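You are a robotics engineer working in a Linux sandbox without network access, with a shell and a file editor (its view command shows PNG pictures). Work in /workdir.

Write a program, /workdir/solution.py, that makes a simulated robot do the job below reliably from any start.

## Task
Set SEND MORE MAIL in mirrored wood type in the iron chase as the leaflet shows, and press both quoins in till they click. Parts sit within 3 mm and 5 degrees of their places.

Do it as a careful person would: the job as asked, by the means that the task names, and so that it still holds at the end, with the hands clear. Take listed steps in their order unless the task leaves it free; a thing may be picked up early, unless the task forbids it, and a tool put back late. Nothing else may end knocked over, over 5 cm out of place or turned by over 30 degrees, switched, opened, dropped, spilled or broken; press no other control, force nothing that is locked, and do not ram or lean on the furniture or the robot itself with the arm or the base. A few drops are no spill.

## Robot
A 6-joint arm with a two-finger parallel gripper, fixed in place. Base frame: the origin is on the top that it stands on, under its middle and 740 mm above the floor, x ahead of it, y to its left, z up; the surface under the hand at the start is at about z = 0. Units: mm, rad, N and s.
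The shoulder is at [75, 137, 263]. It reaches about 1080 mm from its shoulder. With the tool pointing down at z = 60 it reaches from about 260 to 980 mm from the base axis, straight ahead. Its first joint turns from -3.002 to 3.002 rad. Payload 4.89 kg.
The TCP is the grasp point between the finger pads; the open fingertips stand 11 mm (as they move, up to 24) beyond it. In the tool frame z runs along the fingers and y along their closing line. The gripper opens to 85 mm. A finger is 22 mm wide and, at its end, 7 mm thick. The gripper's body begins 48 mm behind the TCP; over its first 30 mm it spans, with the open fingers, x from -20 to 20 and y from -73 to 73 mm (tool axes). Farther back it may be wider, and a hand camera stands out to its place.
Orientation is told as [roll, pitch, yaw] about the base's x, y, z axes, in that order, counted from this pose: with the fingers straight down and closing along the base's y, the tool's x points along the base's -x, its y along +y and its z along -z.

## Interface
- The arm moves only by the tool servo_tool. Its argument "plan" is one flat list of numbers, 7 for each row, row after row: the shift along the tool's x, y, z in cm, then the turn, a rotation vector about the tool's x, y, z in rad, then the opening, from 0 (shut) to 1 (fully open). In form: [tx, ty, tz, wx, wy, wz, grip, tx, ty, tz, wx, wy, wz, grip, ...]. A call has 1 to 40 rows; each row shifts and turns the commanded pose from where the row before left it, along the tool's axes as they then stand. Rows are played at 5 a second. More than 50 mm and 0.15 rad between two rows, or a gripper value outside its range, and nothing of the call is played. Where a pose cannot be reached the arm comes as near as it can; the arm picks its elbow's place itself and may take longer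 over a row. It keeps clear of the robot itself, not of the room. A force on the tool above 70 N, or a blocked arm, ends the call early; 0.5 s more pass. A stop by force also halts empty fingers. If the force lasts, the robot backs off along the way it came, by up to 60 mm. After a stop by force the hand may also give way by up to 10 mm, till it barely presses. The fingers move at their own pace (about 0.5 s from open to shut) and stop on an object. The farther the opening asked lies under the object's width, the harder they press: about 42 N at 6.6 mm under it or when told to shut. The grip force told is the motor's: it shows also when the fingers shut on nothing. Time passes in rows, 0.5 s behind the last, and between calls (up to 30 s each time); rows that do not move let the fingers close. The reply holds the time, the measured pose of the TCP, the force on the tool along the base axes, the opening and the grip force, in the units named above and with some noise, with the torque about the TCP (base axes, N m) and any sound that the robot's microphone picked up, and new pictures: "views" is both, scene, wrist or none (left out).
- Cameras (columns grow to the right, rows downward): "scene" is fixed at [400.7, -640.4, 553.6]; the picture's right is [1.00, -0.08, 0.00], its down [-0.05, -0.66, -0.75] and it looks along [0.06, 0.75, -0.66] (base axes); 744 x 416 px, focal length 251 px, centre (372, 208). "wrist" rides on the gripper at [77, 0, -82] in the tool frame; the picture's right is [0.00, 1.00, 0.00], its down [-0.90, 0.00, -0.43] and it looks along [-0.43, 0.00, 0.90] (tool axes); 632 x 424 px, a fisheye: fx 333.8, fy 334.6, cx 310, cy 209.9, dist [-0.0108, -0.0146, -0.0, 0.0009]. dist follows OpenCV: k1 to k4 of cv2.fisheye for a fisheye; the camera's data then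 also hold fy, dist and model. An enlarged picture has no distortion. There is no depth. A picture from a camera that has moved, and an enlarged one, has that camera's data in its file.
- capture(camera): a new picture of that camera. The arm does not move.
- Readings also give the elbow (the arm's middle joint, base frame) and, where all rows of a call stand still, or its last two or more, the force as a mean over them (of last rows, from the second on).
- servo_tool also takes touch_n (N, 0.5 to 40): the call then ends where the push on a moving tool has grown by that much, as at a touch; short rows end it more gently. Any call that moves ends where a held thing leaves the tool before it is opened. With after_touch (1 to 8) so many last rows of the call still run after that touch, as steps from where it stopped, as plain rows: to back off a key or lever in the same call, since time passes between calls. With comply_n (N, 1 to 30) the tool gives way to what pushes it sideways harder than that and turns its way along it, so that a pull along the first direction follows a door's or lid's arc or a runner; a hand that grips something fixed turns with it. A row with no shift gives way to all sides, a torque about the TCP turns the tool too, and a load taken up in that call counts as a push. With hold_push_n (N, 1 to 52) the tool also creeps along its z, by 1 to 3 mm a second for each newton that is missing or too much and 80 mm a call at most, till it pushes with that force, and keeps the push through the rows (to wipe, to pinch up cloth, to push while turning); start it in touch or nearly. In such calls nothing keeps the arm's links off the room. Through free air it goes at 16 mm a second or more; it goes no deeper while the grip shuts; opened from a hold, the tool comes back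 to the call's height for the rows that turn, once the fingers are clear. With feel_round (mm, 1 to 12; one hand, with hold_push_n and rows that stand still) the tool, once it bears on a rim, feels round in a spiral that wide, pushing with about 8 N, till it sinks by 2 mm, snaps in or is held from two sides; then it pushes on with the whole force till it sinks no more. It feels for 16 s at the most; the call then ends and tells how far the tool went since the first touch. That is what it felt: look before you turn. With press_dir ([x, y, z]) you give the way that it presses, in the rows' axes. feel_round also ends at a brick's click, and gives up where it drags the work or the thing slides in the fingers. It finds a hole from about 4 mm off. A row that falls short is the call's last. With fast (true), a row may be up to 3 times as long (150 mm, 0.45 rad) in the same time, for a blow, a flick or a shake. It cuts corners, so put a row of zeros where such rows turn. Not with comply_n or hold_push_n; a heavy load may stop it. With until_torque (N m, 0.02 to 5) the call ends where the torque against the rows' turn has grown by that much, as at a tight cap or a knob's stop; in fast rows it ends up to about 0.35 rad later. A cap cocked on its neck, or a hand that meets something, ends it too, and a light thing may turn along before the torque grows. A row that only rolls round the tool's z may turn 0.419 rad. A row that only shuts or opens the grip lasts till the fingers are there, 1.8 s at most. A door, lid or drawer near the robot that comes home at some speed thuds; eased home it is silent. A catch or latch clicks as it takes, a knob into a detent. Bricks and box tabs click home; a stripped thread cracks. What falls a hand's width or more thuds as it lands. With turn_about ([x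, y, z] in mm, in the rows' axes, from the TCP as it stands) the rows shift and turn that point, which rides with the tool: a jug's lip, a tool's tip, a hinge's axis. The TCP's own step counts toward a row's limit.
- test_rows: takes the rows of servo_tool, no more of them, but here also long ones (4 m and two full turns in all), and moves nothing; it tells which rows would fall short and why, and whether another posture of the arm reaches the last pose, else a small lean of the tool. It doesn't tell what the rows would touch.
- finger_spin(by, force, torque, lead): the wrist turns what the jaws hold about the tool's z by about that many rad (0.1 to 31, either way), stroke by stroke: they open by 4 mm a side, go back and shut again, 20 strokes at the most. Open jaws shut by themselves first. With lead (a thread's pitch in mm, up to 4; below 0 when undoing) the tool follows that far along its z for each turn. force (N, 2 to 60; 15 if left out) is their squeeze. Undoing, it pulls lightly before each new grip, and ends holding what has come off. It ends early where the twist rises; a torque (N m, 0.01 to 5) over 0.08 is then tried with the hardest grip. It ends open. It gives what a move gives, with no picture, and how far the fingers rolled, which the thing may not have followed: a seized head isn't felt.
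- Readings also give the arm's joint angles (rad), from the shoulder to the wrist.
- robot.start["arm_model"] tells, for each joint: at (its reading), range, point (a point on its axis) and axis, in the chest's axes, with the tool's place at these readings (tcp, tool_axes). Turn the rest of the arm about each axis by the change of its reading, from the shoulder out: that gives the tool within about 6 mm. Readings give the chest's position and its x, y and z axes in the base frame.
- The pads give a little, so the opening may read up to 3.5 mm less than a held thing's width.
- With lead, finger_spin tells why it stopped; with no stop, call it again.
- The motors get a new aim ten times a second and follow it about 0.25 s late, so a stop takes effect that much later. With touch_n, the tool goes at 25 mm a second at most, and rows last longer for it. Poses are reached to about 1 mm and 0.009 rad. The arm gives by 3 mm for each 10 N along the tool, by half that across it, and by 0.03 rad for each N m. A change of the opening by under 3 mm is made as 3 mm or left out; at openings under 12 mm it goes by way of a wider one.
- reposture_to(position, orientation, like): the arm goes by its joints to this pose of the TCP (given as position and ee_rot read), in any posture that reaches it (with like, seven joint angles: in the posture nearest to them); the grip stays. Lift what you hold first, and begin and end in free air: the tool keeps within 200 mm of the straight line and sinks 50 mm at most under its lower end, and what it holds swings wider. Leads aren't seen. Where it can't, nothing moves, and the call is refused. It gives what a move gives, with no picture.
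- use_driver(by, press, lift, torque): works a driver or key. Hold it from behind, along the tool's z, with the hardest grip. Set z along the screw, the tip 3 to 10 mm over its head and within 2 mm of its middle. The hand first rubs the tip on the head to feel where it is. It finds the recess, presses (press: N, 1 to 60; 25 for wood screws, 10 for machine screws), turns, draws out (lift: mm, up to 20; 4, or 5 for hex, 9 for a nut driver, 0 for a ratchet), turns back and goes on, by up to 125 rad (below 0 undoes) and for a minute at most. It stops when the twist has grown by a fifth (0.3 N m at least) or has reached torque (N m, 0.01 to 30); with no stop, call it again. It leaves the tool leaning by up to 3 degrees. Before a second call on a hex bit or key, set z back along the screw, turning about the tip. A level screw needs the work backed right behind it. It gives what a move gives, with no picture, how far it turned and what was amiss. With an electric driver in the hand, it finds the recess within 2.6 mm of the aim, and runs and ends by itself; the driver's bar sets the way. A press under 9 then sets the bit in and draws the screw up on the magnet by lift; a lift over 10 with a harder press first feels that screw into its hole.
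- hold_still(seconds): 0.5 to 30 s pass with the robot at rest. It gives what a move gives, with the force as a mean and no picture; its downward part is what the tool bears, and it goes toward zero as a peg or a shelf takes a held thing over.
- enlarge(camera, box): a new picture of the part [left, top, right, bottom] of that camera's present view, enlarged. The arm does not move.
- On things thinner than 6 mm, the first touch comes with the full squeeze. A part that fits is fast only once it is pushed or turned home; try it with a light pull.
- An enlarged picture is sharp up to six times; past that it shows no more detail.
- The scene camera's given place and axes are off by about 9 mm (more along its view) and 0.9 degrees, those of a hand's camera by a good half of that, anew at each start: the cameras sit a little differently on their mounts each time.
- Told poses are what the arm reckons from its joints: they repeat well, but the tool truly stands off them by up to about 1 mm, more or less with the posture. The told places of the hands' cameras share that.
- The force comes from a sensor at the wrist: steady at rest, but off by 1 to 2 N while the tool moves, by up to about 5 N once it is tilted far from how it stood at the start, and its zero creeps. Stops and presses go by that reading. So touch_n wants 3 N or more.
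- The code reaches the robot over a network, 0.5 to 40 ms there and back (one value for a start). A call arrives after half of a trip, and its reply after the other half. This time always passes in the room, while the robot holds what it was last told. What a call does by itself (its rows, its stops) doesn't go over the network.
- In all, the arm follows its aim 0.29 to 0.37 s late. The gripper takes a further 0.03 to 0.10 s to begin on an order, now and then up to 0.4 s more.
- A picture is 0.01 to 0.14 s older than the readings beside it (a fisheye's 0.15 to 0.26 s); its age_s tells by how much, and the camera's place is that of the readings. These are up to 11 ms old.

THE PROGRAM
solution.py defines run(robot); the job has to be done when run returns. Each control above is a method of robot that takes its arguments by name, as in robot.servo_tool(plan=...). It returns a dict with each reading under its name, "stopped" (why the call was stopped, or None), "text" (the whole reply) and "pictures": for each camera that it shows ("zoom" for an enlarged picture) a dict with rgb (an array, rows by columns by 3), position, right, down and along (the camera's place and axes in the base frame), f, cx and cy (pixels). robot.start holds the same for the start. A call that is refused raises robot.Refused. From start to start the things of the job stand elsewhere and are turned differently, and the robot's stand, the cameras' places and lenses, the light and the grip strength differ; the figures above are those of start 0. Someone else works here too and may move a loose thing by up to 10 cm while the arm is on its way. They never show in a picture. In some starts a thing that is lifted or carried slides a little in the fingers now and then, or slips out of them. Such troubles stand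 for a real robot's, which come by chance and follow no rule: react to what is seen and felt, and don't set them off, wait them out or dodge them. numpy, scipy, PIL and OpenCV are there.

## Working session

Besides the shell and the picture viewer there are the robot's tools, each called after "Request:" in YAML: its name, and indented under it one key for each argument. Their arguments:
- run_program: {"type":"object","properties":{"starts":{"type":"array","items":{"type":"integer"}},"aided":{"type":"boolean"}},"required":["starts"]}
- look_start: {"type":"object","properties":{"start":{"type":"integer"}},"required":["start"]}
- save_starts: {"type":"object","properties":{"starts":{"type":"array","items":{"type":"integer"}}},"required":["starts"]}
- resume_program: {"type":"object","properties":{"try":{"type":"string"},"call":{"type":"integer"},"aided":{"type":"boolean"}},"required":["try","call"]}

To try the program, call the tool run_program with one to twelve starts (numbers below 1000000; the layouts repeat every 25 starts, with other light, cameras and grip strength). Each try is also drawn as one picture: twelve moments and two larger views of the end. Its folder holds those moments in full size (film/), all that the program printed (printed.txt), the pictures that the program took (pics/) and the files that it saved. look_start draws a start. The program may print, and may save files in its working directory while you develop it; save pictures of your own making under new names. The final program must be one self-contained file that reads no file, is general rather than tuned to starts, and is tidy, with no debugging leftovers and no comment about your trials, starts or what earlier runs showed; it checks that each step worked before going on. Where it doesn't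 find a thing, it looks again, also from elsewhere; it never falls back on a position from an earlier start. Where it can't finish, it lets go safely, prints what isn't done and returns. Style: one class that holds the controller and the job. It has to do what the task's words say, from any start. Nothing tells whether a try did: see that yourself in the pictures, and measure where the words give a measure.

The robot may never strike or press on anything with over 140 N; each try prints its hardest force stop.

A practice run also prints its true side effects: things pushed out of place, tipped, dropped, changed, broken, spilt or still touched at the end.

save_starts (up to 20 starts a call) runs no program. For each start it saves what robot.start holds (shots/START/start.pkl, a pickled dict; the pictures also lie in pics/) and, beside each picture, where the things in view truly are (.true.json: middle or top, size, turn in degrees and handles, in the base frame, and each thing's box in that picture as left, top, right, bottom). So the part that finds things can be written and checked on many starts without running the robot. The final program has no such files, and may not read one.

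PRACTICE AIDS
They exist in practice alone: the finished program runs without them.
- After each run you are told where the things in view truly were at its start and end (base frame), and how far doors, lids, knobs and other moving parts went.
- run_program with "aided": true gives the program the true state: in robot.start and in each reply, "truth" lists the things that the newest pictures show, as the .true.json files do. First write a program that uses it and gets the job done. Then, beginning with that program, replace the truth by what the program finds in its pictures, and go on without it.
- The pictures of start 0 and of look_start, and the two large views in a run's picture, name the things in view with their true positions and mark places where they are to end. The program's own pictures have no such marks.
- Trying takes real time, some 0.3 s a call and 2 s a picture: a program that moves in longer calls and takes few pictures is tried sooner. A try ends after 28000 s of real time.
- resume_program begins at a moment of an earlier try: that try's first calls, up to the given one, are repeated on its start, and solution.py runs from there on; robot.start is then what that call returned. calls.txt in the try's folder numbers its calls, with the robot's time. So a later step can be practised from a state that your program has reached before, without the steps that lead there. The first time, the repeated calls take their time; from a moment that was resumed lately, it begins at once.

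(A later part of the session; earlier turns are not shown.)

```bash
cd /workdir && cat src/00_head.py src/05_kit.py src/10_math.py
```

```text
"""Set SEND MORE MAIL in the iron chase as the leaflet shows, and lock it with both quoins.

Lengths are in mm, angles in rad. The chase's frame has its origin on the table under the middle of
the chase, x along the lines of type and y towards the leaflet. A part's own axes are those it has
in the finished forme.
"""
import re
from collections import Counter
from itertools import product
from types import SimpleNamespace as Record

import cv2
import numpy as np
from scipy.ndimage import gaussian_filter, map_coordinates, maximum_filter
from scipy.optimize import least_squares
from scipy.spatial.transform import Rotation

PI = np.pi
UP = np.array([0.0, 0.0, 1.0])
TOOL_DOWN = np.diag([-1.0, 1.0, -1.0])
FULL_OPENING = 85.0
PAD_HALF_WIDTH, FINGERTIP, FINGER = 11.0, 6.5, 11.7     # a finger is thicker above its tip
TIP_CLEARANCE, HOVER, LIFT = 1.8, 55.0, 36.0
CAMERA_PLACE = np.array([77.0, 0.0, -82.0])
CAMERA_TILT = 0.445
SURVEY_HEIGHT = 400.0
FINE_STEP = 0.35
PRESS_FORCE = 54.0
FAR_OFF = 4.5                                           # the quoins cannot close a wider gap

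# The arm: where its first two axes cross, its links, and the offsets of its wrist.
SHOULDER = np.array([60.0, 0.0, 263.0])
UPPER_ARM, FOREARM = 425.0, 392.0
WRIST_ASIDE, WRIST_LINK, TOOL_LENGTH = 134.0, 100.0, 242.0
HOUSING_ASIDE, HOUSING_RADIUS = 142.0, 76.0             # the shoulder's housing stands out to the arm's left
ROBOT_FOOT = np.array([0.0, -37, 0]), np.eye(3), np.array([145.0, 182, 102])    # middle, axes and half size

# The chase: half sizes of its opening, frame and bed plate, and the heights of its bed and rim.
INNER, OUTER, PLATE = np.array([66.5, 90.0]), np.array([80.2, 103.6]), np.array([92.5, 112.0])
BED, RIM = 6.0, 22.0

# The leaflet leans back on its stand, back to back with the stand of another kit.
STAND_HALF_WIDTH, STAND_HEIGHT, STAND_LEAN, STAND_DEPTH = 210.0, 261.0, 151.0, 225.0
STAND_SLOPE = np.array([0, STAND_LEAN, STAND_HEIGHT]) / np.hypot(STAND_LEAN, STAND_HEIGHT)
REAR_STAND_FOOT = 560.0

# Tints of the materials against the table's: log of red/green, of green/blue, and of green.
TINTS = {"table": [(0.0, 0.0, -0.2), (0.05, 0.08, -0.7)], "grey": [(0.03, -0.10, -0.4)],
         "wood": [(0.31, 0.43, -0.5), (0.26, 0.31, -0.7)], "dark": [(0.22, -0.02, -1.1), (0.12, -0.06, -0.7)],
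         "pale": [(0.18, 0.20, 0.05)], "red": [(0.50, 0.23, -0.7)], "brass": [(0.28, 0.68, -0.4)]}

# The letters' widths, and the outlines of their mirrored faces as x, y pairs in half millimetres.
LETTERS = {
    "S": (27, "-7 -39 -15 -35 -21 -28 -24 -19 -24 -8 -21 0 -16 6 -8 10 1 13 4 17 2 21 -3 21 -7 18 -7 13 -23 13 "
              "-23 20 -20 28 -14 35 -7 38 0 39 6 38 13 35 20 28 23 20 23 9 20 1 15 -5 8 -9 -3 -13 -6 -16 -4 -20 "
              "1 -21 6 -19 8 -12 24 -12 24 -19 21 -28 14 -35 6 -39"),
    "E": (24, "-21 -39 -21 -20 4 -20 4 -9 -17 -9 -17 10 4 10 4 20 -21 20 -21 39 21 39 21 -39"),
    "N": (32, "-29 -39 -29 39 -11 39 -11 6 11 39 29 39 29 -39 11 -39 11 -6 -11 -39"),
    "D": (31, "-14 -35 -24 -22 -28 0 -24 22 -14 35 2 39 28 39 28 -39 2 -39, 8 -19 8 19 -3 17 -7 12 -8 0 -7 -12 -3 -17"),
    "M": (35, "-32 -39 -32 39 -8 39 0 -1 8 39 32 39 32 -39 15 -39 15 -2 6 -39 -6 -39 -15 -2 -15 -39"),
    "O": (29, "0 -39 -10 -36 -18 -29 -24 -17 -26 0 -24 17 -18 29 -10 36 0 39 10 36 18 29 24 17 26 0 24 -17 18 -29 "
              "10 -36, 0 -20 6 -17 9 -7 9 7 6 17 0 20 -6 17 -9 7 -9 -7 -6 -17"),
    "R": (26, "-23 -39 -13 -7 -20 1 -23 10 -23 21 -18 32 -8 39 23 39 23 -39 6 -39 6 -11 3 -11 -6 -39, "
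              "-4 8 6 7 6 21 -2 21 -6 15"),
    "A": (30, "27 -39 11 -39 8 -28 -8 -28 -11 -39 -27 -39 -9 39 9 39, 5 -10 0 14 -5 -10"),
    "I": (13, "-10 -39 -10 39 10 39 10 -39"),
    "L": (22, "-19 -39 -19 -18 3 -18 3 39 19 39 19 -39")}

# The other parts' sizes and materials. A quoin is a steel block with a brass key on top.
BLANKS = {"spacer": ((14, 42, 16), "pale"), "reglet": ((114, 8.5, 16), "pale"),
          "side strip": ((17, 143, 16), "red"), "foot strip": ((131, 17, 16), "dark")}
STRIP_GAUGE = 16.5                                      # between a strip's height and its width
QUOIN_BODY, QUOIN_KEY = (36, 18, 14), (24, 12, 8)
TYPE_LENGTH, TYPE_BODY, TYPE_FACE = 42.0, 20.0, 3.0
TYPE_TOP = BED + TYPE_BODY + TYPE_FACE
LINES = (("S", "E", "N", "D"), ("M", "O", "R", "E"), ("M", "A", "I", "L", "spacer"))



def unit(v):
    return v / np.maximum(np.linalg.norm(v, axis=-1, keepdims=True), 1e-9)


def dot(a, b):
    return np.sum(a * b, axis=-1)


def wrap(angle):
    return (angle + PI) % (2 * PI) - PI


def heading(angle):
    return np.stack([np.cos(angle), np.sin(angle), np.zeros_like(angle, float)], axis=-1)


def turn(axis, angle):
    """Rotation matrices about a unit axis."""
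    vector = np.asarray(axis, float) * np.asarray(angle, float)[..., None]
    return Rotation.from_rotvec(vector.reshape(-1, 3)).as_matrix().reshape(vector.shape + (3,))


def turn_vector(matrix):
    return Rotation.from_matrix(matrix).as_rotvec()


def spin(angle):
    return turn(UP, angle)


def yaw_of(axes):
    return np.arctan2(axes[1, 0], axes[0, 0])


def tool_axes(camera_side, pitch=0.0):
    """The hand pointing down, its camera to the given side; a pitch tips the fingers that way."""
    yaw = np.arctan2(-camera_side[1], -camera_side[0])
    return spin(yaw) @ TOOL_DOWN @ turn([0, 1, 0], pitch)


def tip_reach(opening):
    """How far the fingertips stand beyond the TCP."""
    return float(np.interp(opening, [0, 17, 30, 44, 60, 85], [24.1, 24.2, 23.6, 22.1, 19.2, 10.8]))


def corners(half):
    return np.array(list(product((-1, 1), repeat=3))) * half


def box_distance(points, centre, axes, half):
    """Signed distance from points to a box."""
    excess = np.abs((points - centre) @ axes) - half
    return np.linalg.norm(np.maximum(excess, 0), axis=-1) + np.minimum(excess.max(axis=-1), 0)


def stand_distance(points, stand):
    """Signed distance from points to a leaflet's stand, a wedge with its foot edge along x."""
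    local = (points - stand.centre) @ stand.axes
    from_top = local[..., 1:] - [STAND_LEAN, STAND_HEIGHT]
    front, back = STAND_SLOPE[1:], unit(np.array([STAND_LEAN - STAND_DEPTH, STAND_HEIGHT]))
    profile = np.where((from_top @ front > 0) & (from_top @ back > 0), np.linalg.norm(from_top, axis=-1),
                       np.maximum(from_top @ [-front[1], front[0]], from_top @ [back[1], -back[0]]))
    beside = np.abs(local[..., 0]) - STAND_HALF_WIDTH
    return np.hypot(np.maximum(profile, 0), np.maximum(beside, 0)) + np.minimum(np.maximum(profile, beside), 0)


def posture(position, axes):
    """The arm's angles and joint places for tool poses, given singly or as arrays."""
    fingers = axes[..., 2]
    wrist = position - TOOL_LENGTH * fingers
    offset = wrist - SHOULDER
    radius = np.maximum(np.hypot(offset[..., 0], offset[..., 1]), WRIST_ASIDE)
    base = np.arctan2(offset[..., 1], offset[..., 0]) - np.arcsin(WRIST_ASIDE / radius)
    ahead, aside = heading(base), heading(base + PI / 2)
    link = unit(np.cross(fingers, aside))
    across = np.cross(link, fingers)
    out, height = dot(offset - WRIST_LINK * link, ahead), (offset - WRIST_LINK * link)[..., 2]
    span = np.maximum(np.hypot(out, height), 1.0)
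    rise = np.arctan2(height, out) + np.arccos(
        np.clip((UPPER_ARM ** 2 + span ** 2 - FOREARM ** 2) / (2 * UPPER_ARM * span), -1, 1))
    elbow = SHOULDER + UPPER_ARM * (np.cos(rise)[..., None] * ahead + np.sin(rise)[..., None] * UP)
    angles = np.stack([base, np.arctan2(link[..., 2], dot(link, ahead)), np.arcsin(dot(fingers, aside)),
                       np.arctan2(dot(np.cross(across, axes[..., 1]), fingers), dot(across, axes[..., 1]))], -1)
    works = ((span < UPPER_ARM + FOREARM - 6) & (span > 190) & (out > 120)
             & (np.abs(angles) < [2.85, 1.45, 1.25, 2.97]).all(axis=-1))
    return Record(angles=angles, works=works, span=span, elbow=elbow, wrist=wrist, link=link, aside=aside)


def axes_at(angles):
    """The tool's axes for the angles that posture() gives: base, outward lean, side lean, roll."""
    return (spin(angles[..., 0]) @ turn([0, -1, 0], angles[..., 1]) @ turn([1, 0, 0], angles[..., 2])
            @ TOOL_DOWN @ spin(angles[..., 3]))


def hand_balls(opening):
    """Balls (x, y, z, radius) in the tool frame that cover the fingers, and the rest of the hand."""
    tip, gap = tip_reach(opening), opening / 2
    fingers, body = [], [(0, 0, -60, 30), (0, 0, -95, 42), (-25, 0, -95, 30), (83, 0, -93, 24), (55, 0, -100, 18)]
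    for side in (-1, 1):
        fingers += [(x, side * (gap + 3.3), tip - 3.3, 3.6) for x in (-8.2, -4, 0, 4, 8.2)]
        fingers += [(x, side * (gap + 6.5), tip - back, 7) for x in (-4.5, 4.5) for back in (12, 20, 30)]
        body += [(0, side * (gap + 16), tip - 48, 14), (0, side * (gap / 2 + 35), -52, 20),
                 (0, side * (gap / 2 + 30), -72, 22)]
    return np.array(fingers, float), np.array(body, float)


def arm_balls(position, axes):
    """Centres and radii of balls that cover the arm's links for an array of tool poses."""
    arm = posture(position, axes)
    fingers, aside = axes[..., 2], arm.aside
    knuckle = arm.wrist - WRIST_LINK * arm.link
    links = [(SHOULDER + 133 * aside, arm.elbow + 133 * aside, [74] * 3 + [50] * 9 + [76] * 3),
             (arm.elbow + 7 * aside, knuckle - 127 * aside, [71, 71, 71, 64, 47, 43, 43, 43, 50, 59, 62, 65, 65]),
             (knuckle - 90 * aside, knuckle, [42] * 4),
             (knuckle - 23 * arm.link, arm.wrist, [45] * 5),
             (arm.wrist - 25 * fingers, position - 125 * fingers, [44] * 6)]
    centres = [a + (b - a) * t for a, b, radii in links for t in np.linspace(0, 1, len(radii))]
    return np.stack(centres, axis=-2), np.concatenate([radii for _, _, radii in links]), arm.works


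def stack(poses):
    return np.array([pose[0] for pose in poses]), np.array([pose[1] for pose in poses])


def line(start, end, step=40.0, turn_step=0.12):
    """Poses on the straight line between two (position, axes) pairs, the first left out."""
    vector = turn_vector(end[1] @ start[1].T)
    angle = np.linalg.norm(vector)
    count = int(max(1, np.ceil(np.linalg.norm(end[0] - start[0]) / step), np.ceil(angle / turn_step)))
    t = np.arange(1, count + 1) / count
    return start[0] + t[:, None] * (end[0] - start[0]), turn(unit(vector), t * angle) @ start[1]


def sweep(start, end):
    """Like line(), but turning the wrist's joints evenly, the long way round if need be."""
    first, last = posture(*start).angles, posture(*end).angles
    change = np.abs(last - first)
    angle = change[1] + change[2] + abs((last - first) @ [1, 0, 0, -1]) + 0.5 * change[0]
    count = int(max(1, np.ceil(np.linalg.norm(end[0] - start[0]) / 40), np.ceil(angle / 0.13)))
    t = np.arange(1, count + 1)[:, None] / count
    return start[0] + t * (end[0] - start[0]), axes_at(first + t * (last - first))


def halfway(positions, axes):
    """The poses in the middle between neighbouring ones."""
    turns = turn_vector(axes[1:] @ axes[:-1].transpose(0, 2, 1))
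    return (positions[1:] + positions[:-1]) / 2, Rotation.from_rotvec(turns / 2).as_matrix() @ axes[:-1]
```

```bash
cd /workdir && cat src/50_handle.py
```

```text
    # ------------------------------------------------------------------ choosing grips

    def approachable(self, grips):
        """Those of the grips that the open hand can reach and lift from, the best first."""
        kept = []
        for opening in {grip.opening for grip in grips}:
            group = [grip for grip in grips if grip.opening == opening]
            positions, axes = stack([(grip.position, grip.axes) for grip in group])
            fingers = axes[..., 2]
            room = np.min([self.slack(positions + shift, axes, opening, laden=False) - needed for shift, needed in
                           ((0, 0), (-20 * fingers, 0), (-HOVER * fingers, 3), (LIFT * UP, 1))], axis=0)
            effort = np.abs(posture(positions, axes).angles[:, 3] - posture(self.position, self.axes).angles[3])
            kept += [(grip.cost + 0.03 * roll, grip) for grip, spare, roll in zip(group, room, effort) if spare >= 0]
        return [grip for _, grip in sorted(kept, key=lambda entry: entry[0])]

    def setting_grips(self, part, slot):
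        """The upright grips by which a part can go straight into its slot."""
        way, grips = setting_way(slot.kind), []
        for alike, sign, spare in product(part.kind.alike, (1, -1), (14, 7)):
            axes = part.axes @ alike
            if axes[2, 2] > 0.9:
                local = tool_axes(sign * np.eye(3)[1 - way.closing])
                offset = way.tips + tip_reach(way.width) * UP
                end = self.in_chase(*(slot.centre + offset + [0, -way.short, 26])), self.chase.axes @ local
                grips.append(Record(position=part.centre + axes @ offset, axes=axes @ local, width=way.width,
                                    opening=max(way.width, 2 * part.kind.half[way.closing]) + spare,
                                    part_axes=axes, cost=1 / spare, end=end, end_pitch=0.0))
        if not grips:
            return []
        ends = stack([grip.end for grip in grips])
        starts = stack([(grip.position, grip.axes) for grip in grips])
        room = np.minimum(self.slack(*ends, way.width + 6, laden=False, but=part),
                          30 + self.slack(ends[0] - 26 * UP, ends[1], 0.0, laden=False))
        for grip, roll in zip(grips, np.abs(posture(*ends).angles - posture(*starts).angles)[:, 3]):
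            grip.cost += 0.03 * roll
        return self.approachable([grip for grip, spare in zip(grips, room) if spare > 0])

    def shifting_grips(self, part, flip):
        """Grips by which a part can be laid down elsewhere, as it lies or a quarter turn nearer to upright."""
        kind, grips = part.kind, []
        level = levelled(part.axes)
        floor, top = np.sort(points_of(part)[:, 2])[[0, -1]]
        pad = np.array([(x, 0, -back) for x in np.linspace(-10, 10, 9) for back in np.arange(1.0, 30, 2.5)])
        pitches = np.radians([45, 55, 62, 38, -38] if flip else [0, 12, 25, 38, 50, 60, -15, -30])
        for closing, sign, pitch in product(range(4 - len(kind.blocks)), (1, -1), pitches):
            width = 2 * kind.half[closing]
            if abs(part.axes[2, closing]) > 0.5 or width > 60:
                continue
            side = unit(np.cross(UP, sign * part.axes[:, closing]))
            axes = tool_axes(side, pitch)
            end_pitch = pitch - flip * np.sign(pitch) * PI / 2 + turn_vector(level @ part.axes.T) @ axes[:, 1]
            up = part.axes.T @ axes @ tool_axes(side, end_pitch)[2]
            if flip and flips_needed(kind, up) >= flips_needed(kind, level[2]):
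                continue
            balls = np.concatenate(hand_balls(width))
            length = np.abs(side @ part.axes) @ kind.half
            heights = floor + TIP_CLEARANCE + PAD_HALF_WIDTH * abs(np.sin(pitch)) + np.array([0, 4, 8])
            if top - floor > 60 or is_askew(part):
                heights = np.r_[heights, part.centre[2] + np.array([-8, -3, 2, 10, 30])]
            for along, tip_height in product(np.linspace(-length, length, 9 if length > 30 else 13), heights):
                tip = np.r_[(part.centre + along * side)[:2], tip_height]
                touching = (tip + pad @ axes.T - part.centre) @ part.axes
                touching = touching[(np.abs(touching) < kind.half).all(axis=1)]
                position = tip - tip_reach(width) * axes[:, 2]
                clearance = ((position + balls[:, :3] @ axes.T - part.centre) @ part.axes @ up - balls[:, 3]).min()
                if len(touching) >= 5 and clearance > (kind.corners @ up).min() + TIP_CLEARANCE - 0.4:
                    cost = (6 / len(touching) + np.linalg.norm(touching.mean(axis=0)) / 50 + 0.6 * (pitch < 0)
                            + 0.8 * max(abs(pitch), abs(end_pitch)))
                    grips += [Record(position=position, axes=axes, width=width, opening=width + spare,
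                                     part_axes=part.axes, end_pitch=end_pitch, cost=cost + 3 / spare)
                              for spare in (14, 8)]
        return self.approachable(grips)

    def next_grips(self, part, slot):
        """The grips that bring a part that lies level nearer to being set."""
        if flips_needed(part.kind, part.axes[2]):
            return self.shifting_grips(part, flip=True)
        return self.setting_grips(part, slot)

    def landing(self, held, grip, slot):
        """A hand pose that lays a held part on a free spot of the table from where it can go on, or None."""
        outline = cv2.convexHull(np.float32(self.spread + [self.chase.centre[:2]]))
        spots = level_grid(self.chase.centre, yaw_of(self.chase.axes), (1000, 700), 35).reshape(-1, 3)
        spots = spots[[cv2.pointPolygonTest(outline, (x, y), True) > 10 for x, y, _ in spots]]
        room = np.min([box_distance(spots, *box) for box in self.obstacles()] + [self.stand_distance(spots)]
                      + [np.linalg.norm(spots - place, axis=1) - 60 for place in self.shunned], axis=0)
        cost = (np.linalg.norm(spots - grip.position, axis=1) / 6 + np.linalg.norm(spots - self.chase.centre, axis=1) / 6
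                + np.abs(np.linalg.norm(spots, axis=1) - 640) / 3 - 2 * room.clip(max=110))
        axes = np.array([tool_axes(heading(yaw), grip.end_pitch) for yaw in np.arange(16) * PI / 8])
        for spot in [spots[k] for k in np.argsort(cost) if room[k] > 35][:25]:
            lying = [resting(held.kind, levelled(tool @ held.axes), spot, self.table) for tool in axes]
            positions = np.array([part.centre for part in lying]) - axes @ held.centre
            spare = np.min([self.slack(positions + shift, axes, grip.width + 14, laden=False) - needed
                            for shift, needed in ((6 * UP, 5), (-HOVER * axes[..., 2], 8), (LIFT * UP, 8))], axis=0)
            angles = posture(positions, axes).angles
            effort = np.abs(angles - posture(grip.position, grip.axes).angles).sum(axis=1) + np.abs(angles[:, 2])
            for k in [k for k in np.argsort(effort) if spare[k] > 0][:5]:
                if self.clearance(outline_of(lying[k])) > 15 and self.next_grips(lying[k], slot):
                    return positions[k], axes[k]
        return None

    def clearance(self, points, but=None):
        """How near a set of points, or each of several sets, comes to anything on the table."""
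        distances = [box_distance(points, *box) for box in self.obstacles(but)] + [self.stand_distance(points)]
        return np.min(distances, axis=(0, -1))

    def choose_grip(self, part, slot, shift=0.0):
        """The grip to take a part by, were it shifted, with the pose to lay it down in unless it can go
        straight into its slot. None if there is no such grip."""
        upright = not flips_needed(part.kind, levelled(part.axes)[2])
        loose, others = self.loose, [other for other in self.loose if other is not part]
        part = moved(part, shift)
        try:
            self.loose = others + [part]
            for grip in self.setting_grips(part, slot)[:1] if upright and not is_askew(part) else []:
                return Record(**vars(grip), landing=None)
            for flip in (True, False)[upright:]:
                self.loose = others + [part]
                for grip in self.shifting_grips(part, flip)[:12:4]:
                    self.loose = others
                    landing = self.landing(in_hand(part, grip), grip, slot)
                    if landing is not None:
                        return Record(**vars(grip), landing=landing)
            return None
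        finally:
            self.loose = loose

    # ------------------------------------------------------------------ handling parts

    def pick(self, part, grip):
        """Goes over a part, looks at it again, and lifts it. Returns whether the grip still suited it."""
        self.opening = grip.opening
        self.travel(grip.position - HOVER * grip.axes[:, 2], grip.axes)
        found = self.look_again(part)
        rotation = found.axes @ part.axes.T
        position, axes = found.centre + rotation @ (grip.position - part.centre), rotation @ grip.axes
        unchanged = found.kind is part.kind and np.linalg.norm(turn_vector(rotation)) < 0.3
        if not unchanged or self.slack(position[None], axes[None])[0] < -2:
            return False
        self.move(position - 27 * axes[:, 2], axes)
        if self.move(position, step=5.0, touch_n=5.0):
            self.lose(found, "or something beside it was in the way of the fingers")
        self.set_opening(max(grip.width - 9, 0.0))
        self.rest(2)
        if not -3.5 < self.reading["opening"] - grip.width < 1.5:
            self.set_opening(grip.opening)
            self.lose(found, "was not gripped properly")
        self.forget(found)
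        if "strip" in part.kind.name and (self.reading["opening"] < STRIP_GAUGE) != (grip.width < STRIP_GAUGE):
            self.set_opening(grip.opening)          # its sides look alike, but the fingers tell them apart
            self.note(moved(found, rotation=turn(found.axes[:, part.kind.half.argmax()], PI / 2)))
            return False
        position, axes = self.measured()
        self.held = Record(kind=part.kind, centre=(found.centre - position) @ axes * [1, 0, 1],
                           axes=grip.axes.T @ grip.part_axes, opening=self.reading["opening"], grip=grip)
        self.move(self.position + LIFT * UP, step=15.0)
        self.check_held()
        return True

    def held_part(self):
        """Where the held part is in the room."""
        position, axes = self.measured()
        return Record(kind=self.held.kind, centre=position + axes @ self.held.centre, axes=axes @ self.held.axes)

    def check_held(self):
        if self.held is not None and self.reading["opening"] < self.held.opening - 3:
            part, self.held = self.held_part(), None
            self.lose(part, "slipped out of the fingers")

    def release(self, spare):
        """Opens the fingers by a little. Returns the part, as it was held."""
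        self.check_held()
        part, opening = self.held_part(), self.held.opening + spare
        self.held = None
        self.set_opening(opening)
        self.rest(2)
        return part

    def lay_down(self, position, axes):
        """Lays the held part on the table and draws the hand back."""
        self.travel(position + LIFT * UP, axes)
        self.check_held()
        if self.move(position + 9 * UP, step=5.0, touch_n=4.0):
            self.shunned.append(self.held_part().centre * [1, 1, 0])
            raise RuntimeError(f"something was in the way of the {self.held.kind.name}")
        self.touch(-12 * UP)
        part = self.release(14)
        self.note(resting(part.kind, levelled(part.axes), part.centre, self.table))
        self.move(self.position - HOVER * self.axes[:, 2], step=15.0)

    def fingertip_poses(self, part):
        """The poses in which the shut fingertips can lie on a part's top: where, and at what effort."""
        level = np.argsort(np.abs(part.axes[2]))
        normal = part.axes[:, level[2]] * np.sign(part.axes[2, level[2]])
        top = part.centre + normal * ((points_of(part) - part.centre) @ normal).max()
        reaches = [(k, share * (part.kind.half[k] - 4)) for k in level[:2] for share in (0.5, 1.0)]
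        spots = np.array([0 * UP] + [sign * length * part.axes[:, k] for k, length in reaches for sign in (1, -1)])
        grid = np.array(list(product([posture(top, TOOL_DOWN).angles[0]], (0, 0.25, -0.25, -0.5, 0.5, 0.65, 0.8, 0.95),
                                     (0, 0.3, -0.3, 0.6, -0.6), np.linspace(-PI, PI, 9)[1:-1])))
        towards_chase = posture(top, tool_axes(self.chase.axes[:, 0])).angles[3]
        grid[:, 3] += (towards_chase + PI / 8) % (PI / 4) - PI / 8 if self.floor_at(top) > self.table else 0
        axes, fingers = axes_at(grid), hand_balls(0.0)[0]
        balls = fingers[:, :3] @ axes.transpose(0, 2, 1) - fingers[:, 3:] * UP
        lowest = balls[..., 2] < balls[..., 2].min(axis=1, keepdims=True) + 0.5
        contacts = (balls * lowest[..., None]).sum(axis=1) / lowest.sum(axis=1, keepdims=True)
        effort = np.abs(grid[:, 1:3]) @ [5, 7] + 0.1 * np.abs(grid[:, 3] - posture(self.position, self.axes).angles[3])
        spot, turned = np.indices((len(spots), len(grid))).reshape(2, -1)
        positions, axes = top + spots[spot] - contacts[turned], axes[turned]
        room = np.minimum(*(self.slack(positions + height * UP, axes, 0.0, but=part) for height in (1, LIFT)))
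        effort = effort[turned] + 0.1 * np.linalg.norm(spots[spot], axis=1) - 0.2 * room.clip(max=5)
        return Record(positions=positions[room > 0], axes=axes[room > 0], spots=spots[spot][room > 0],
                      effort=effort[room > 0])

    def dragging_pose(self, part, poses, shift):
        """The best of the fingertip poses for taking a part along by a shift, or None."""
        order = np.argsort(poses.effort + 0.2 * np.linalg.norm(np.cross(poses.spots, unit(shift)), axis=1))[:120]
        for group in np.split(order, [15]):
            if len(group):
                room = np.min([self.slack(poses.positions[group] + offset, poses.axes[group], 0.0, but=part)
                               for offset in (UP + shift / 2, UP + shift, LIFT * UP + shift)], axis=0)
                for best in group[room > 0]:
                    return poses.positions[best], poses.axes[best]
        return None

    def drag(self, pose, shift):
        """Rests the shut fingertips lightly on a part, and slides it along under them."""
        self.opening = 0.0
        self.travel(pose[0] + LIFT * UP, pose[1])
        if self.move(pose[0] + 7 * UP, step=5.0, touch_n=3.0) or self.touch(-12 * UP):
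            self.move(self.position - UP)
            self.move(self.position + shift, step=4.0, touch_n=6.0)
        self.move(self.position + (LIFT + 15) * UP)

    def drag_free(self, part, slot):
        """Slides a part that cannot be gripped where it lies to where it has more room, or is nearer."""
        shifts = np.concatenate([length * heading(yaw_of(self.chase.axes) + np.arange(16) * PI / 8)
                                 for length in (12, 22, 40, 70, 110, 160)])
        outline = outline_of(part)
        outline[:, 2] = outline[:, 2].clip(min=outline[:, 2].min() + 4)
        room = self.clearance(outline + (np.linspace(0, 1, 9)[:, None, None] * shifts)[:, :, None], but=part)
        beyond = (np.abs(np.linalg.norm(part.centre + shifts, axis=1) - 620) - 200).clip(0)
        cost = np.linalg.norm(shifts, axis=1) / 5 + beyond / 6 - room[-1].clip(max=30)
        passable = [shifts[k] for k in np.argsort(cost) if room[1:, k].min() > min(room[0, k] - 0.5, 3)]
        poses = self.fingertip_poses(part)
        options = [(self.dragging_pose(part, poses, shift), shift) for shift in passable]
        options = [option for option in options if option[0] is not None]
        if not options:
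            self.lose(part, "can be neither gripped nor slid")
        promising = (option for option in options[:50] if self.choose_grip(part, slot, 0.85 * option[1]))
        pose, shift = options[0] if is_askew(part) else next(promising, options[self.random.integers(len(options))])
        self.drag(pose, shift)
        self.forget(part)
        self.note(moved(part, shift))
        if is_askew(part):
            self.lose(self.loose[-1], "has to be looked at anew")
        self.look_again(self.loose[-1])
```

```bash
cd /workdir && cat src/30_class.py src/40_survey.py
```

```text
class Compositor:
    """Drives the robot, and sets the forme with it."""

    def __init__(self, robot):
        self.robot = robot
        self.reading = robot.start
        self.position, self.axes = self.measured()      # the pose that the arm was last told
        self.opening = FULL_OPENING                     # the opening that the fingers were last told
        self.mount = np.zeros(6)                        # how the hand camera sits off its given place
        self.wariness = 7.0                             # the room that the arm's links are given
        self.table = 0.0
        self.chase = None
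        self.stands = []
        self.tint = None                                # the table's tint
        self.lens = None                                # the hand camera's data, in the tool's frame
        self.loose = []                                 # the parts that are known to lie about
        self.forme = {}                                 # the parts that are set, by the number of their slot
        self.held = None                                # the part in the hand, in the tool's frame
        self.locked = set()                             # the slots whose quoins have clicked home
        self.clicks = 0                                 # how many clicks have been heard
        self.lost = None                                # a part that has gone astray, as it was last known
        self.shunned = []                               # places where a part could not be laid down
        self.spread = []                                # places where parts have lain on the table
        self.random = np.random.default_rng(0)

    # ------------------------------------------------------------------ moving

    def measured(self):
        axes = Rotation.from_euler("xyz", self.reading["ee_rot"]).as_matrix() @ TOOL_DOWN
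        return np.array(self.reading["position"], float), axes

    def rows(self, positions, axes):
        """The plan rows that lead from the present pose through the given ones."""
        from_positions = np.concatenate([[self.position], positions[:-1]])
        from_axes = np.concatenate([[self.axes], axes[:-1]])
        shifts = np.einsum("nji,nj->ni", from_axes, positions - from_positions) / 10
        turns = turn_vector(from_axes.transpose(0, 2, 1) @ axes)
        return np.column_stack([shifts, turns, np.full(len(shifts), self.opening / FULL_OPENING)])

    def play(self, positions, axes, **options):
        """Moves through the poses. Returns why the arm stopped early, or None."""
        while len(positions):
            lead, lead_axes = line((self.position, self.axes), (positions[0], axes[0]), 45.0, 0.14)
            leg, positions = np.split(np.concatenate([lead, positions[1:]]), [40])
            leg_axes, axes = np.split(np.concatenate([lead_axes, axes[1:]]), [40])
            self.reading = self.robot.servo_tool(plan=self.rows(leg, leg_axes).ravel().tolist(), **options)
            position, measured_axes = self.measured()
            self.clicks += bool(re.search(r"heard:.*(snap|click)", self.reading["text"]))
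            stopped = self.reading["stopped"]
            if "leant on" in self.reading["text"] and leg[-1, 2] < self.position[2] + 1:
                self.wariness = min(self.wariness + 6, 25)
                stopped = "a link of the arm touched something"
            if not stopped:
                error, twist = position - leg[-1], turn_vector(measured_axes @ leg_axes[-1].T)
                trust = 1.0 if np.linalg.norm(error) > 1.6 else 0.3 * (np.linalg.norm(leg[-1] - self.position) > 12)
                self.position = leg[-1] + trust * error
                self.axes = measured_axes if np.linalg.norm(twist) > 0.014 else leg_axes[-1]
            elif "row's line" in stopped and np.allclose(leg_axes, self.axes):
                way = unit(leg[-1] - self.position)
                self.position = self.position + way * dot(position - self.position, way)
                return stopped
            else:
                self.position, self.axes = position, measured_axes
                return stopped
        return None

    def move(self, position, axes=None, step=40.0, **options):
        """Goes in a straight line. Returns why the arm stopped early, or None."""
        end = (position, self.axes if axes is None else axes)
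        return self.play(*line((self.position, self.axes), end, step), **options)

    def rest(self, rows=1):
        return self.play(np.tile(self.position, (rows, 1)), np.tile(self.axes, (rows, 1, 1)))

    def touch(self, shift, force=3.0):
        """Goes slowly by the shift till something is felt. Returns whether it was."""
        return self.move(self.position + shift, step=2.0, touch_n=force) is not None

    def set_opening(self, opening):
        if opening != self.opening:
            self.opening = opening
            self.rest()

    # ------------------------------------------------------------------ keeping clear

    def in_chase(self, x, y, z):
        return self.chase.centre + self.chase.axes @ [x, y, z]

    def local(self, points):
        return (points - self.chase.centre) @ self.chase.axes

    def stand_distance(self, points):
        """Distance from points to the leaflet stands; till they are found, to wherever they might be."""
        if not self.stands:
            return points[..., 2] - STAND_HEIGHT + 200 * (np.hypot(points[..., 0], points[..., 1]) < 260)
        return np.min([stand_distance(points, stand) for stand in self.stands], axis=0)

    def fixtures(self):
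        """Boxes (centre, axes, half size) for the robot's foot plate and the chase."""
        boxes = [ROBOT_FOOT]
        if self.chase is not None:
            boxes.append((self.chase.centre, self.chase.axes, np.r_[PLATE, BED]))
            for axis, sign in product((0, 1), (-1, 1)):
                centre, half = np.zeros(3), np.r_[OUTER, RIM]
                centre[axis], half[axis] = sign * (OUTER + INNER)[axis] / 2, (OUTER - INNER)[axis] / 2
                boxes.append((self.in_chase(*centre), self.chase.axes, half))
        return boxes

    def known(self):
        return self.loose + list(self.forme.values())

    def obstacles(self, but=None):
        return self.fixtures() + [box for part in self.known() if part is not but for box in boxes_of(part)]

    def slack(self, positions, axes, opening=None, laden=True, but=None):
        """For each pose, the room that the arm, the hand and what it holds have to spare."""
        fingers, body = hand_balls(self.opening if opening is None else opening)
        balls = [fingers + [0, 0, 0, 0.5], body + [0, 0, 0, 3]]
        if laden and self.held is not None:
            balls.append(np.c_[outline_of(self.held), np.full(len(self.held.kind.outline), 2.0)])
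        balls = np.concatenate(balls)
        links, link_radii, works = arm_balls(positions, axes)
        centres = np.concatenate([positions[:, None] + balls[:, :3] @ axes.transpose(0, 2, 1), links], axis=1)
        radii = np.r_[balls[:, 3], link_radii + self.wariness]
        gap = np.minimum(centres[..., 2] - self.table, self.stand_distance(centres) - 3)
        low = centres[..., 2] - radii < 160
        points, nearest = centres[low], gap[low]
        for centre, box_axes, half in self.obstacles(but):
            near = np.abs(points - centre).max(axis=1) < np.linalg.norm(half) + 90
            nearest[near] = np.minimum(nearest[near], box_distance(points[near], centre, box_axes, half))
        gap[low] = nearest
        return np.where(works, (gap - radii).min(axis=1), -100.0)

    def route(self, start, end):
        """Poses that lead from one pose to another with room to spare, or None."""
        def is_clear(positions, axes):
            away = np.minimum(*(np.linalg.norm(positions - pose[0], axis=1) for pose in (start, end)))
            return (self.slack(positions, axes) >= np.maximum(needed, np.minimum(needed + away / 8, 2.0))).all()

        needed = min(10.0, self.slack(*stack([start, end])).min() - 0.5)
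        lowest = max(start[0][2], end[0][2])
        for attempt in range(400):
            height = lowest + (0, 25, 60, 130, 220, 330)[attempt % 6] * (1 - lowest / 520)
            stops = [start] + [(np.r_[p[:2], height], a) for p, a in (start, end)] + [end]
            if attempt >= 3 and attempt not in (9, 10, 11):
                spread = self.random.normal(size=(2, 3)) * [1, 1, 0.3] * min(60 + 3 * attempt, 220)
                angles = np.linspace(posture(*start).angles, posture(*end).angles, 5)[[1, 3]]
                angles[:, 1:3] *= self.random.random()
                places = np.linspace(stops[1][0], stops[2][0], 5)[[1, 3]] + spread
                stops[2:2] = zip(places, axes_at(angles))
                if attempt % 4 == 0:
                    stops = stops[:1] + stops[2:4] + stops[5:]
            legs = [sweep(a, b) for a, b in zip(stops, stops[1:])]
            positions, axes = (np.concatenate(column) for column in zip(*legs))
            if is_clear(positions, axes) and is_clear(*halfway(positions, axes)):
                return positions, axes
        return None

    def travel_to_any(self, poses):
        """Goes to the first of the poses to which there is a clear way, and rests there. Returns whether it did."""
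        for pose in poses[:4]:
            path = self.route((self.position, self.axes), pose)
            if path is not None:
                stopped = self.play(*(np.concatenate([column, column[-1:], column[-1:]]) for column in path))
                if stopped:
                    raise RuntimeError("the arm was stopped on its way: " + stopped)
                return True
        return False

    def travel(self, position, axes):
        if not self.travel_to_any([(position, axes)]):
            raise RuntimeError("there is no clear way for the arm")

    # ------------------------------------------------------------------ looking

    def view_from(self, picture, on_hand=True):
        told = Rotation.from_matrix(np.array([picture["right"], picture["down"], picture["along"]]).T).as_matrix()
        view = Record(rgb=picture["rgb"].astype(np.float32), told=(np.array(picture["position"], float), told),
                      fx=picture["f"], fy=picture.get("fy", picture["f"]), cx=picture["cx"], cy=picture["cy"],
                      dist=picture.get("dist"), free=np.ones(picture["rgb"].shape[:2], bool))
        view = remounted(view, self.mount * on_hand)
        if on_hand:
            position, axes = self.measured()
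            view.free = clear_of_hand(view, position, axes, self.reading["opening"])
            if view.dist is not None:
                self.lens = Record(**{**vars(view), "told": ((view.told[0] - position) @ axes, axes.T @ told)})
        if self.tint is not None:
            view.tint = table_tint(view, self.tint)
        return view

    def look(self):
        return self.view_from(self.robot.capture(camera="wrist")["pictures"]["wrist"])

    def zoom(self, points, margin):
        """An enlarged view from the hand camera of some points and a margin round them."""
        position, axes = self.measured()
        lens = remounted(self.lens, self.mount)
        ring = margin * heading(np.arange(8) * PI / 4)
        pixels = project(lens, ((points[:, None] + ring).reshape(-1, 3) - position) @ axes)
        shape = np.array(lens.free.shape[::-1])
        size = np.clip(np.ptp(pixels, axis=0).max(), 70, shape).astype(int)
        corner = np.clip((pixels.min(axis=0) + pixels.max(axis=0) - size) / 2, 0, shape - size).astype(int)
        reply = self.robot.enlarge(camera="wrist", box=[*corner.tolist(), *(corner + size).tolist()])
        return self.view_from(reply["pictures"]["zoom"])

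    def in_sight(self, eyes, points):
        """Whether the lines from eyes to points pass the leaflet stands and the robot's foot."""
        steps = np.linspace(0.03, 1, 16)[:, None]
        samples = points[..., None, :] + steps * (eyes - points)[..., None, :]
        return np.minimum(self.stand_distance(samples), box_distance(samples, *ROBOT_FOOT)).min(axis=-1) > 5

    def vantages(self, target, distance, way=-UP):
        """Poses from which the hand camera sees a target, those that look the given way and lie near first."""
        grid = np.array(list(product((-0.75, -0.5, -0.25, 0, 0.25, 0.5, 0.75, 1.0), (-0.6, -0.3, 0, 0.3, 0.6),
                                     np.linspace(-2.6, 2.6, 14))))
        base = posture(unit(target * [1, 1, 0]) * max(np.linalg.norm(target), 400), TOOL_DOWN).angles[0]
        axes = axes_at(np.column_stack([np.full(len(grid), base), grid]))
        sight = axes @ [-np.sin(CAMERA_TILT - 0.2), 0, np.cos(CAMERA_TILT - 0.2)]
        eyes = target - distance * sight
        positions = eyes - axes @ CAMERA_PLACE
        good = (self.slack(positions, axes) > 12) & self.in_sight(eyes, np.broadcast_to(target, eyes.shape))
        effort = np.abs(posture(positions, axes).angles - posture(self.position, self.axes).angles).sum(axis=1)
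        cost = np.arccos(np.clip(sight @ way, -1, 1)) + 0.05 * effort + 0.1 * np.abs(grid[:, :2]).sum(axis=1)
        return [(positions[k], axes[k]) for k in np.argsort(cost) if good[k]]

    # ------------------------------------------------------------------ finding the chase and the leaflet

    def find_chase(self):
        """Looks for the chase from afar, and makes sure of it from above. Returns that view."""
        pictures = self.robot.start["pictures"]
        views = [self.view_from(pictures["scene"], on_hand=False), self.view_from(pictures["wrist"])]
        self.move(np.r_[self.position[:2], max(self.position[2], SURVEY_HEIGHT)])
        for bearing in (0.0, -0.8, 0.8, -1.5, 1.5, 0.0):
            guesses = [guess for view in views
                       for guess in chase_candidates(view, (350, 0), 2000, 4, np.arange(0, PI, PI / 30))[:2]]
            for score, centre, yaw in sorted(guesses, key=lambda guess: -guess[0]):
                if score < 0.1 or not 280 < np.linalg.norm(centre) < 1000:
                    continue
                view = self.look_from_above(centre)
                for _, centre, yaw in chase_candidates(view, centre, 440, 2, yaw + np.linspace(-0.3, 0.3, 13))[:1]:
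                    match = match_chase(view, Record(centre=centre, axes=spin(yaw)))
                    if match.score > 0.6:
                        self.chase = Record(centre=match.centre * [1, 1, 0], axes=match.axes)
                        return view
            views = [self.look_from_above(620 * heading(bearing))]
        raise RuntimeError("the chase was not found")

    def look_from_above(self, centre):
        """A view of a place on the table, from above anything that stands there."""
        radius = np.clip(np.linalg.norm(centre[:2]), 400, 720)
        self.travel(radius * unit(centre * [1, 1, 0]) + SURVEY_HEIGHT * UP, tool_axes(-centre))
        return self.look()

    def find_leaflet(self, view):
        """Finds the leaflet, and turns the chase's frame so that its y points there."""
< truncated lines 256-315 >
... have to go."""
        base = posture(self.chase.centre, TOOL_DOWN).angles[0]
        housing = SHOULDER + HOUSING_ASIDE * heading(base + PI / 2 + np.linspace(-1.4, 0.6, 60))
        return stand_distance(housing - distance * stand.axes[:, 0], stand).min() - HOUSING_RADIUS

    def make_room(self):
        """Slides the stands aside where the arm's shoulder would push them."""
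        for stand in self.stands:
            if self.shoulder_room(stand) > 40 and stand is not self.stands[0] or not self.look_at_stand(stand):
                continue
            stand.home = stand.centre
            for _ in range(3):
                if self.shoulder_room(stand) > 10:
                    break
                self.slide_stand(stand, min((distance for distance in range(-90, 91, 2)
                                             if self.shoulder_room(stand, distance) > 16), key=abs))
                self.look_at_stand(stand)

    def put_stands_back(self):
        for stand in self.stands:
            for _ in range(2):
                distance = dot(getattr(stand, "home", stand.centre) - stand.centre, stand.axes[:, 0])
                if abs(distance) > 15:
                    self.slide_stand(stand, distance)
                    self.look_at_stand(stand)

    def calibrate(self):
        """Finds the chase's exact place by touch, and the camera's mount from views of the chase."""
        base = posture(self.chase.centre, TOOL_DOWN).angles[0]
        leans = [(0, 0), (0.45, 0), (0, -0.4), (0, 0), (0, 0.4), (-0.4, 0), (0, 0)]
        self.opening = 0.0
        views, matches = [], []
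        for lean, roll in zip(leans, np.linspace(-2.4, 2.4, 7)):
            axes = axes_at(np.r_[base, lean, roll])
            sight = axes @ [-np.sin(CAMERA_TILT - 0.2), 0, np.cos(CAMERA_TILT - 0.2)]
            places = self.chase.centre - np.outer([230, 270, 320, 380], sight) - axes @ CAMERA_PLACE
            for place in places[self.slack(places, np.tile(axes, (4, 1, 1))) > 25][:1]:
                self.travel(place, axes)
                view = self.zoom(self.in_chase(0, 0, BED) + corners(np.r_[OUTER, 10]) @ self.chase.axes.T, 20)
                match = match_chase(view, self.chase)
                if match.score > 0.55:
                    views.append(view)
                    matches.append(match)
        if len(views) < 3:
            raise RuntimeError("the chase was not seen well enough")
        _, self.chase, _ = fit_mount(views, matches, self.chase, trust=0.001)
        self.feel_chase()
        self.stands[1] = self.rear_stand()
        self.mount, _, misfit = fit_mount(views, matches, self.chase, trust=3.0)
        if misfit > 1.0:
            raise RuntimeError("the camera and the fingers disagree about the chase")

    def feel_chase(self):
        """Corrects the chase's place by touching its bed and its walls."""
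        axes = self.hand_across_lines()
        self.travel(self.in_chase(0, -30, BED + 38), axes)
        if not self.touch(-26 * UP):
            raise RuntimeError("the chase's bed was not felt")
        self.table = self.chase.centre[2] = self.reading["position"][2] - tip_reach(0) - BED
        felt = []
        for x, y, way in ((50, -72, (1, 0)), (-50, -72, (-1, 0)), (0, -72, (0, -1)),
                          (50, 68, (1, 0)), (-50, 68, (-1, 0)), (0, 72, (0, 1))):
            way = self.chase.axes[:, :2] @ way
            self.move(self.in_chase(x, y, BED + 28))
            if not self.touch(13 * way):
                raise RuntimeError("a wall of the chase was not felt")
            felt.append(dot(self.measured()[0] - self.chase.centre, way))
            self.move(self.position - 4 * way)
        self.move(self.position + 60 * UP)
        near, far = (felt[0] - felt[1]) / 2, (felt[3] - felt[4]) / 2
        self.chase = Record(centre=self.in_chase((near + far) / 2, (felt[5] - felt[2]) / 2, 0),
                            axes=self.chase.axes @ spin((near - far) / 140))

    def hand_across_lines(self):
        """The upright hand that closes across the lines of type and has most room at the head of the chase."""
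        choices = np.array([tool_axes(sign * self.chase.axes[:, 0]) for sign in (1, -1)])
        places = np.tile(self.in_chase(0, 75, 60), (2, 1))
        room = self.slack(places, choices, 0.0).clip(max=10)
        return choices[np.argmax(room - np.abs(posture(places, choices).angles[:, 3]))]

    def survey(self):
        """Finds the chase, the leaflet and the parts."""
        above = self.find_chase()
        self.find_leaflet(above)
        self.calibrate()
        self.make_room()
        angles = np.linspace(PI, 2 * PI, 60)
        ring = self.chase.centre + np.concatenate([r * heading(angles) for r in (150, 180, 210)]) @ self.chase.axes.T
        pixels = project(above, ring)
        self.tint = np.median(tint_of(sample(cv2.blur(above.rgb, (5, 5)), pixels[is_seen(above, pixels)])), axis=0)
        for view in self.table_views(self.chase.centre):
            for place, half in self.patches(view):
                self.examine(place, half)
            if not any(map(self.is_missing, KINDS.values())):
                return

    # ------------------------------------------------------------------ finding the parts

    def is_missing(self, kind):
        """Whether fewer parts of a kind are known than the forme takes."""
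        return sum(part.kind is kind for part in self.known()) < sum(slot.kind is kind for slot in SLOTS)

    def check_surplus(self):
        """Looks closely at the parts of which more are known than the forme takes."""
        surplus = Counter(part.kind.name for part in self.known()) - Counter(slot.kind.name for slot in SLOTS)
        for part in [part for part in self.loose if part.kind.name in surplus]:
            if self.travel_to_any(self.vantages(part.centre, 150 + part.kind.radius)):
                self.look_again(part)

    def table_views(self, around):
        """Looks over the table view by view, beginning round a place."""
        spots = level_grid(self.in_chase(0, -20, 15), yaw_of(self.chase.axes), (1450, 900), 50).reshape(-1, 3)
        radius = np.linalg.norm(spots, axis=1)
        spots = spots[(radius > 190) & (radius < 1220) & (self.stand_distance(spots) > 15)]
        worth = np.exp(-np.linalg.norm(spots - around, axis=1) / 200)
        nearness = np.exp(-(np.linalg.norm(spots[:, None] - spots, axis=-1) / 200) ** 2)
        self.opening = FULL_OPENING
        for _ in range(24):
            if worth.max() < 0.015:
                return
            target = np.argmax(np.where(worth > 0, nearness @ worth, 0))
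            worth[nearness[target] > 0.9] = 0
            if self.travel_to_any(self.vantages(spots[target], 430)):
                view = self.look()
                yield view
                patches = spots[:, None] + 55 * heading(np.arange(4) * PI / 2)
                steep = np.linalg.norm((spots - view.position)[:, :2], axis=1) < 0.95 * view.position[2]
                worth[is_seen(view, project(view, patches)).all(axis=1) & steep
                      & self.in_sight(np.broadcast_to(view.position, spots.shape), spots)] = 0

    def shows(self, view, part):
        """Whether a view holds the whole of a part."""
        points = outline_of(part) + 4 * np.sign(part.kind.outline) * (np.abs(part.axes[2]) < 0.7) @ part.axes.T
        eyes = np.broadcast_to(view.position, points.shape)
        return is_seen(view, project(view, points)).all() and self.in_sight(eyes, points + 8 * UP).all()

    def patches(self, view):
        """Forgets the loose parts that a view shows to be gone. Returns the middles and half sizes of the
        coloured patches in it that no known part accounts for."""
        height = view.position[2] - self.table
        canvas = make_canvas(view, np.r_[view.position[:2], self.table + 10], 2.8 * height, max(1.0, height / 240))
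        coloured = np.max([canvas.matches[name] for name in ("wood", "pale", "red", "brass", "dark")], axis=0) > 0
        for part in self.loose:
            if self.shows(view, part) and np.linalg.norm((part.centre - view.position)[:2]) < 1.1 * height:
                covered = silhouette(canvas, part, 0)
                if (coloured & covered).sum() < (0.08 if part.kind.name == "quoin" else 0.4) * covered.sum():
                    self.forget(part)
        new = coloured & self.searchable(canvas)
        for part in self.known():
            new &= ~silhouette(canvas, part, 3 + height / 120)
        new = cv2.morphologyEx(new.astype(np.uint8), cv2.MORPH_OPEN, np.ones((int(5 / canvas.step),) * 2))
        blobs = cv2.connectedComponentsWithStats(new)[2][1:]
        blobs = blobs[(blobs[:, 4] * canvas.step ** 2 > 70) & (blobs[:, 4] * canvas.step ** 2 < 9000)]
        firsts, sizes = (np.c_[blobs[:, k:k + 2], np.zeros(len(blobs))] * canvas.step for k in (0, 2))
        return list(zip(canvas.corner + firsts + sizes / 2, sizes / 2))

    def searchable(self, canvas):
        """The places of a canvas where parts may lie: on the table and not behind the leaflet."""
        span = (np.arange(len(canvas.seen)) * canvas.step)[4::8]
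        points = canvas.corner + span[:, None] * [1, 0, 0] + span[:, None, None] * np.array([0, 1, 0])
        local = self.local(points)
        clear = self.in_sight(np.broadcast_to(canvas.eye, points.shape), points + 8 * UP)
        clear &= (local[..., 1] < 420) & (np.linalg.norm(local, axis=-1) < 680)
        clear &= np.linalg.norm((points - canvas.eye)[..., :2], axis=-1) < 1.4 * canvas.eye[2]
        in_chase = (np.abs(local[..., :2]) < PLATE + 12).all(axis=-1)
        clear, in_chase = (cv2.resize(mask.astype(np.uint8), canvas.seen.shape) > 0 for mask in (clear, in_chase))
        top = ((canvas.matches["table"] > 0.3) | in_chase) & clear
        _, labels, blobs, _ = cv2.connectedComponentsWithStats(cv2.erode(top.astype(np.uint8), np.ones((5, 5))))
        table = np.zeros(top.shape, np.uint8)
        if len(blobs) > 1:
            largest = labels == 1 + blobs[1:, 4].argmax()
            cv2.fillConvexPoly(table, cv2.convexHull(cv2.findNonZero(largest.astype(np.uint8))), 1)
        return clear & (table > 0) & ~(in_chase & (canvas.matches["dark"] > 0) & (canvas.matches["grey"] > -1))

    def close_up(self, place, reach):
        """An enlarged view round a place, and its canvas without the parts that are known."""
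        view = self.zoom(place + corners([reach, reach, 0]), 32)
        canvas = make_canvas(view, place, 2 * reach + 90, FINE_STEP)
        near = [part for part in self.known() if np.linalg.norm(part.centre - place) < part.kind.radius + reach + 60]
        for part, found in [(part, refine_lying(canvas, part, 0.8)) for part in near]:
            if found.score > 0.4 * seen_area(canvas, found):
                erase(canvas, found)
        return view, canvas

    def floor_at(self, place):
        return self.table + BED * (np.abs(self.local(place)[:2]) < OUTER).all()

    def examine(self, place, half):
        """Identifies the parts that lie in a patch of the table as they were laid out."""
        view, canvas = self.close_up(place, half.max())
        for _ in range(3):
            part = identify(canvas, place, max(18.0, half.max() - 8), self.floor_at(place), KINDS.values(), usual_rests)
            if part is None or part.quality < 0.5:
                return
            if self.shows(view, part) and not is_fragment(canvas, part):
                self.note(part)
            erase(canvas, part)

    def look_for(self, kind, around):
        """Searches for a part that may lie any way up, beginning round a place."""
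        studied = []
        for view in self.table_views(around):
            guesses = []
            for place, half in [(np.r_[around[:2], self.table + 10], np.full(3, 40.0))] * (not studied) + self.patches(view):
                _, canvas = self.close_up(place, half.max())
                guess, other = (identify(canvas, place, max(18.0, half.max() - 8), self.floor_at(place), *choices)
                                for choices in (([kind], all_rests), (KINDS.values(), usual_rests)))
                if other and other.kind is not kind and other.quality > 0.7 and best_of([guess, other]) is other:
                    if not is_fragment(canvas, other):
                        self.note(other)
                elif guess and guess.quality > 0.25 and not is_fragment(canvas, guess):
                    guesses.append(guess)
            for guess in sorted(guesses, key=lambda guess: -guess.score)[:3]:
                if all(np.linalg.norm(guess.centre - place) > 20 for place in studied):
                    studied.append(guess.centre)
                    if self.study(guess):
                        return
            studied.append(np.full(3, np.inf))

    def study(self, guess):
        """Finds how a part lies from views from three sides. Returns whether it is there."""
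        place, radius, canvases = np.r_[guess.centre[:2], self.table + 14], guess.kind.radius, []
        for side in heading(yaw_of(self.chase.axes) + np.radians([90, 210, 330])):
            if self.travel_to_any(self.vantages(place, 190 + radius, unit(0.5 * side - UP))):
                canvases.append(self.close_up(place, radius)[1])
        part = fit_freely(canvases, place, guess.kind, [self.floor_at(place)]) if len(canvases) > 1 else None
        self.on_study(canvases, guess, part)
        if part is not None and part.quality > 0.35 and not all(is_fragment(canvas, part) for canvas in canvases):
            self.note(part)
            return True
        return False

    def on_study(self, *arguments):
        pass

    def forget(self, part):
        self.loose = [other for other in self.loose if other is not part]

    def note(self, part):
        """Takes a part into the list of loose ones, in place of any that it overlaps."""
        inner = part.centre + 0.7 * np.vstack([part.kind.outline, np.zeros(3)]) @ part.axes.T
        self.loose = [other for other in self.loose if box_distance(inner, *boxes_of(other)[0]).min() > 0] + [part]
        self.spread.append(part.centre[:2])

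    def lose(self, part, reason):
        """Gives up what is known of a part, so that it is looked for anew."""
        self.forget(part)
        self.lost = part
        raise RuntimeError(f"the {part.kind.name} {reason}")

    def look_again(self, part):
        """The part as it lies now, seen from close by."""
        canvas = make_canvas(self.zoom(points_of(part), 14), part.centre, 2 * part.kind.radius + 70, FINE_STEP)
        found = refine_lying(canvas, part, reach=3.2)
        if part.kind.face and part.axes[2, 2] > 0.9:
            found = reread(canvas, found)
        if found.score < 0.35 * seen_area(canvas, found) or np.linalg.norm(found.centre - part.centre) > 12:
            self.lose(part, "is no longer where it was")
        self.forget(part)
        self.note(found)
        return found
```

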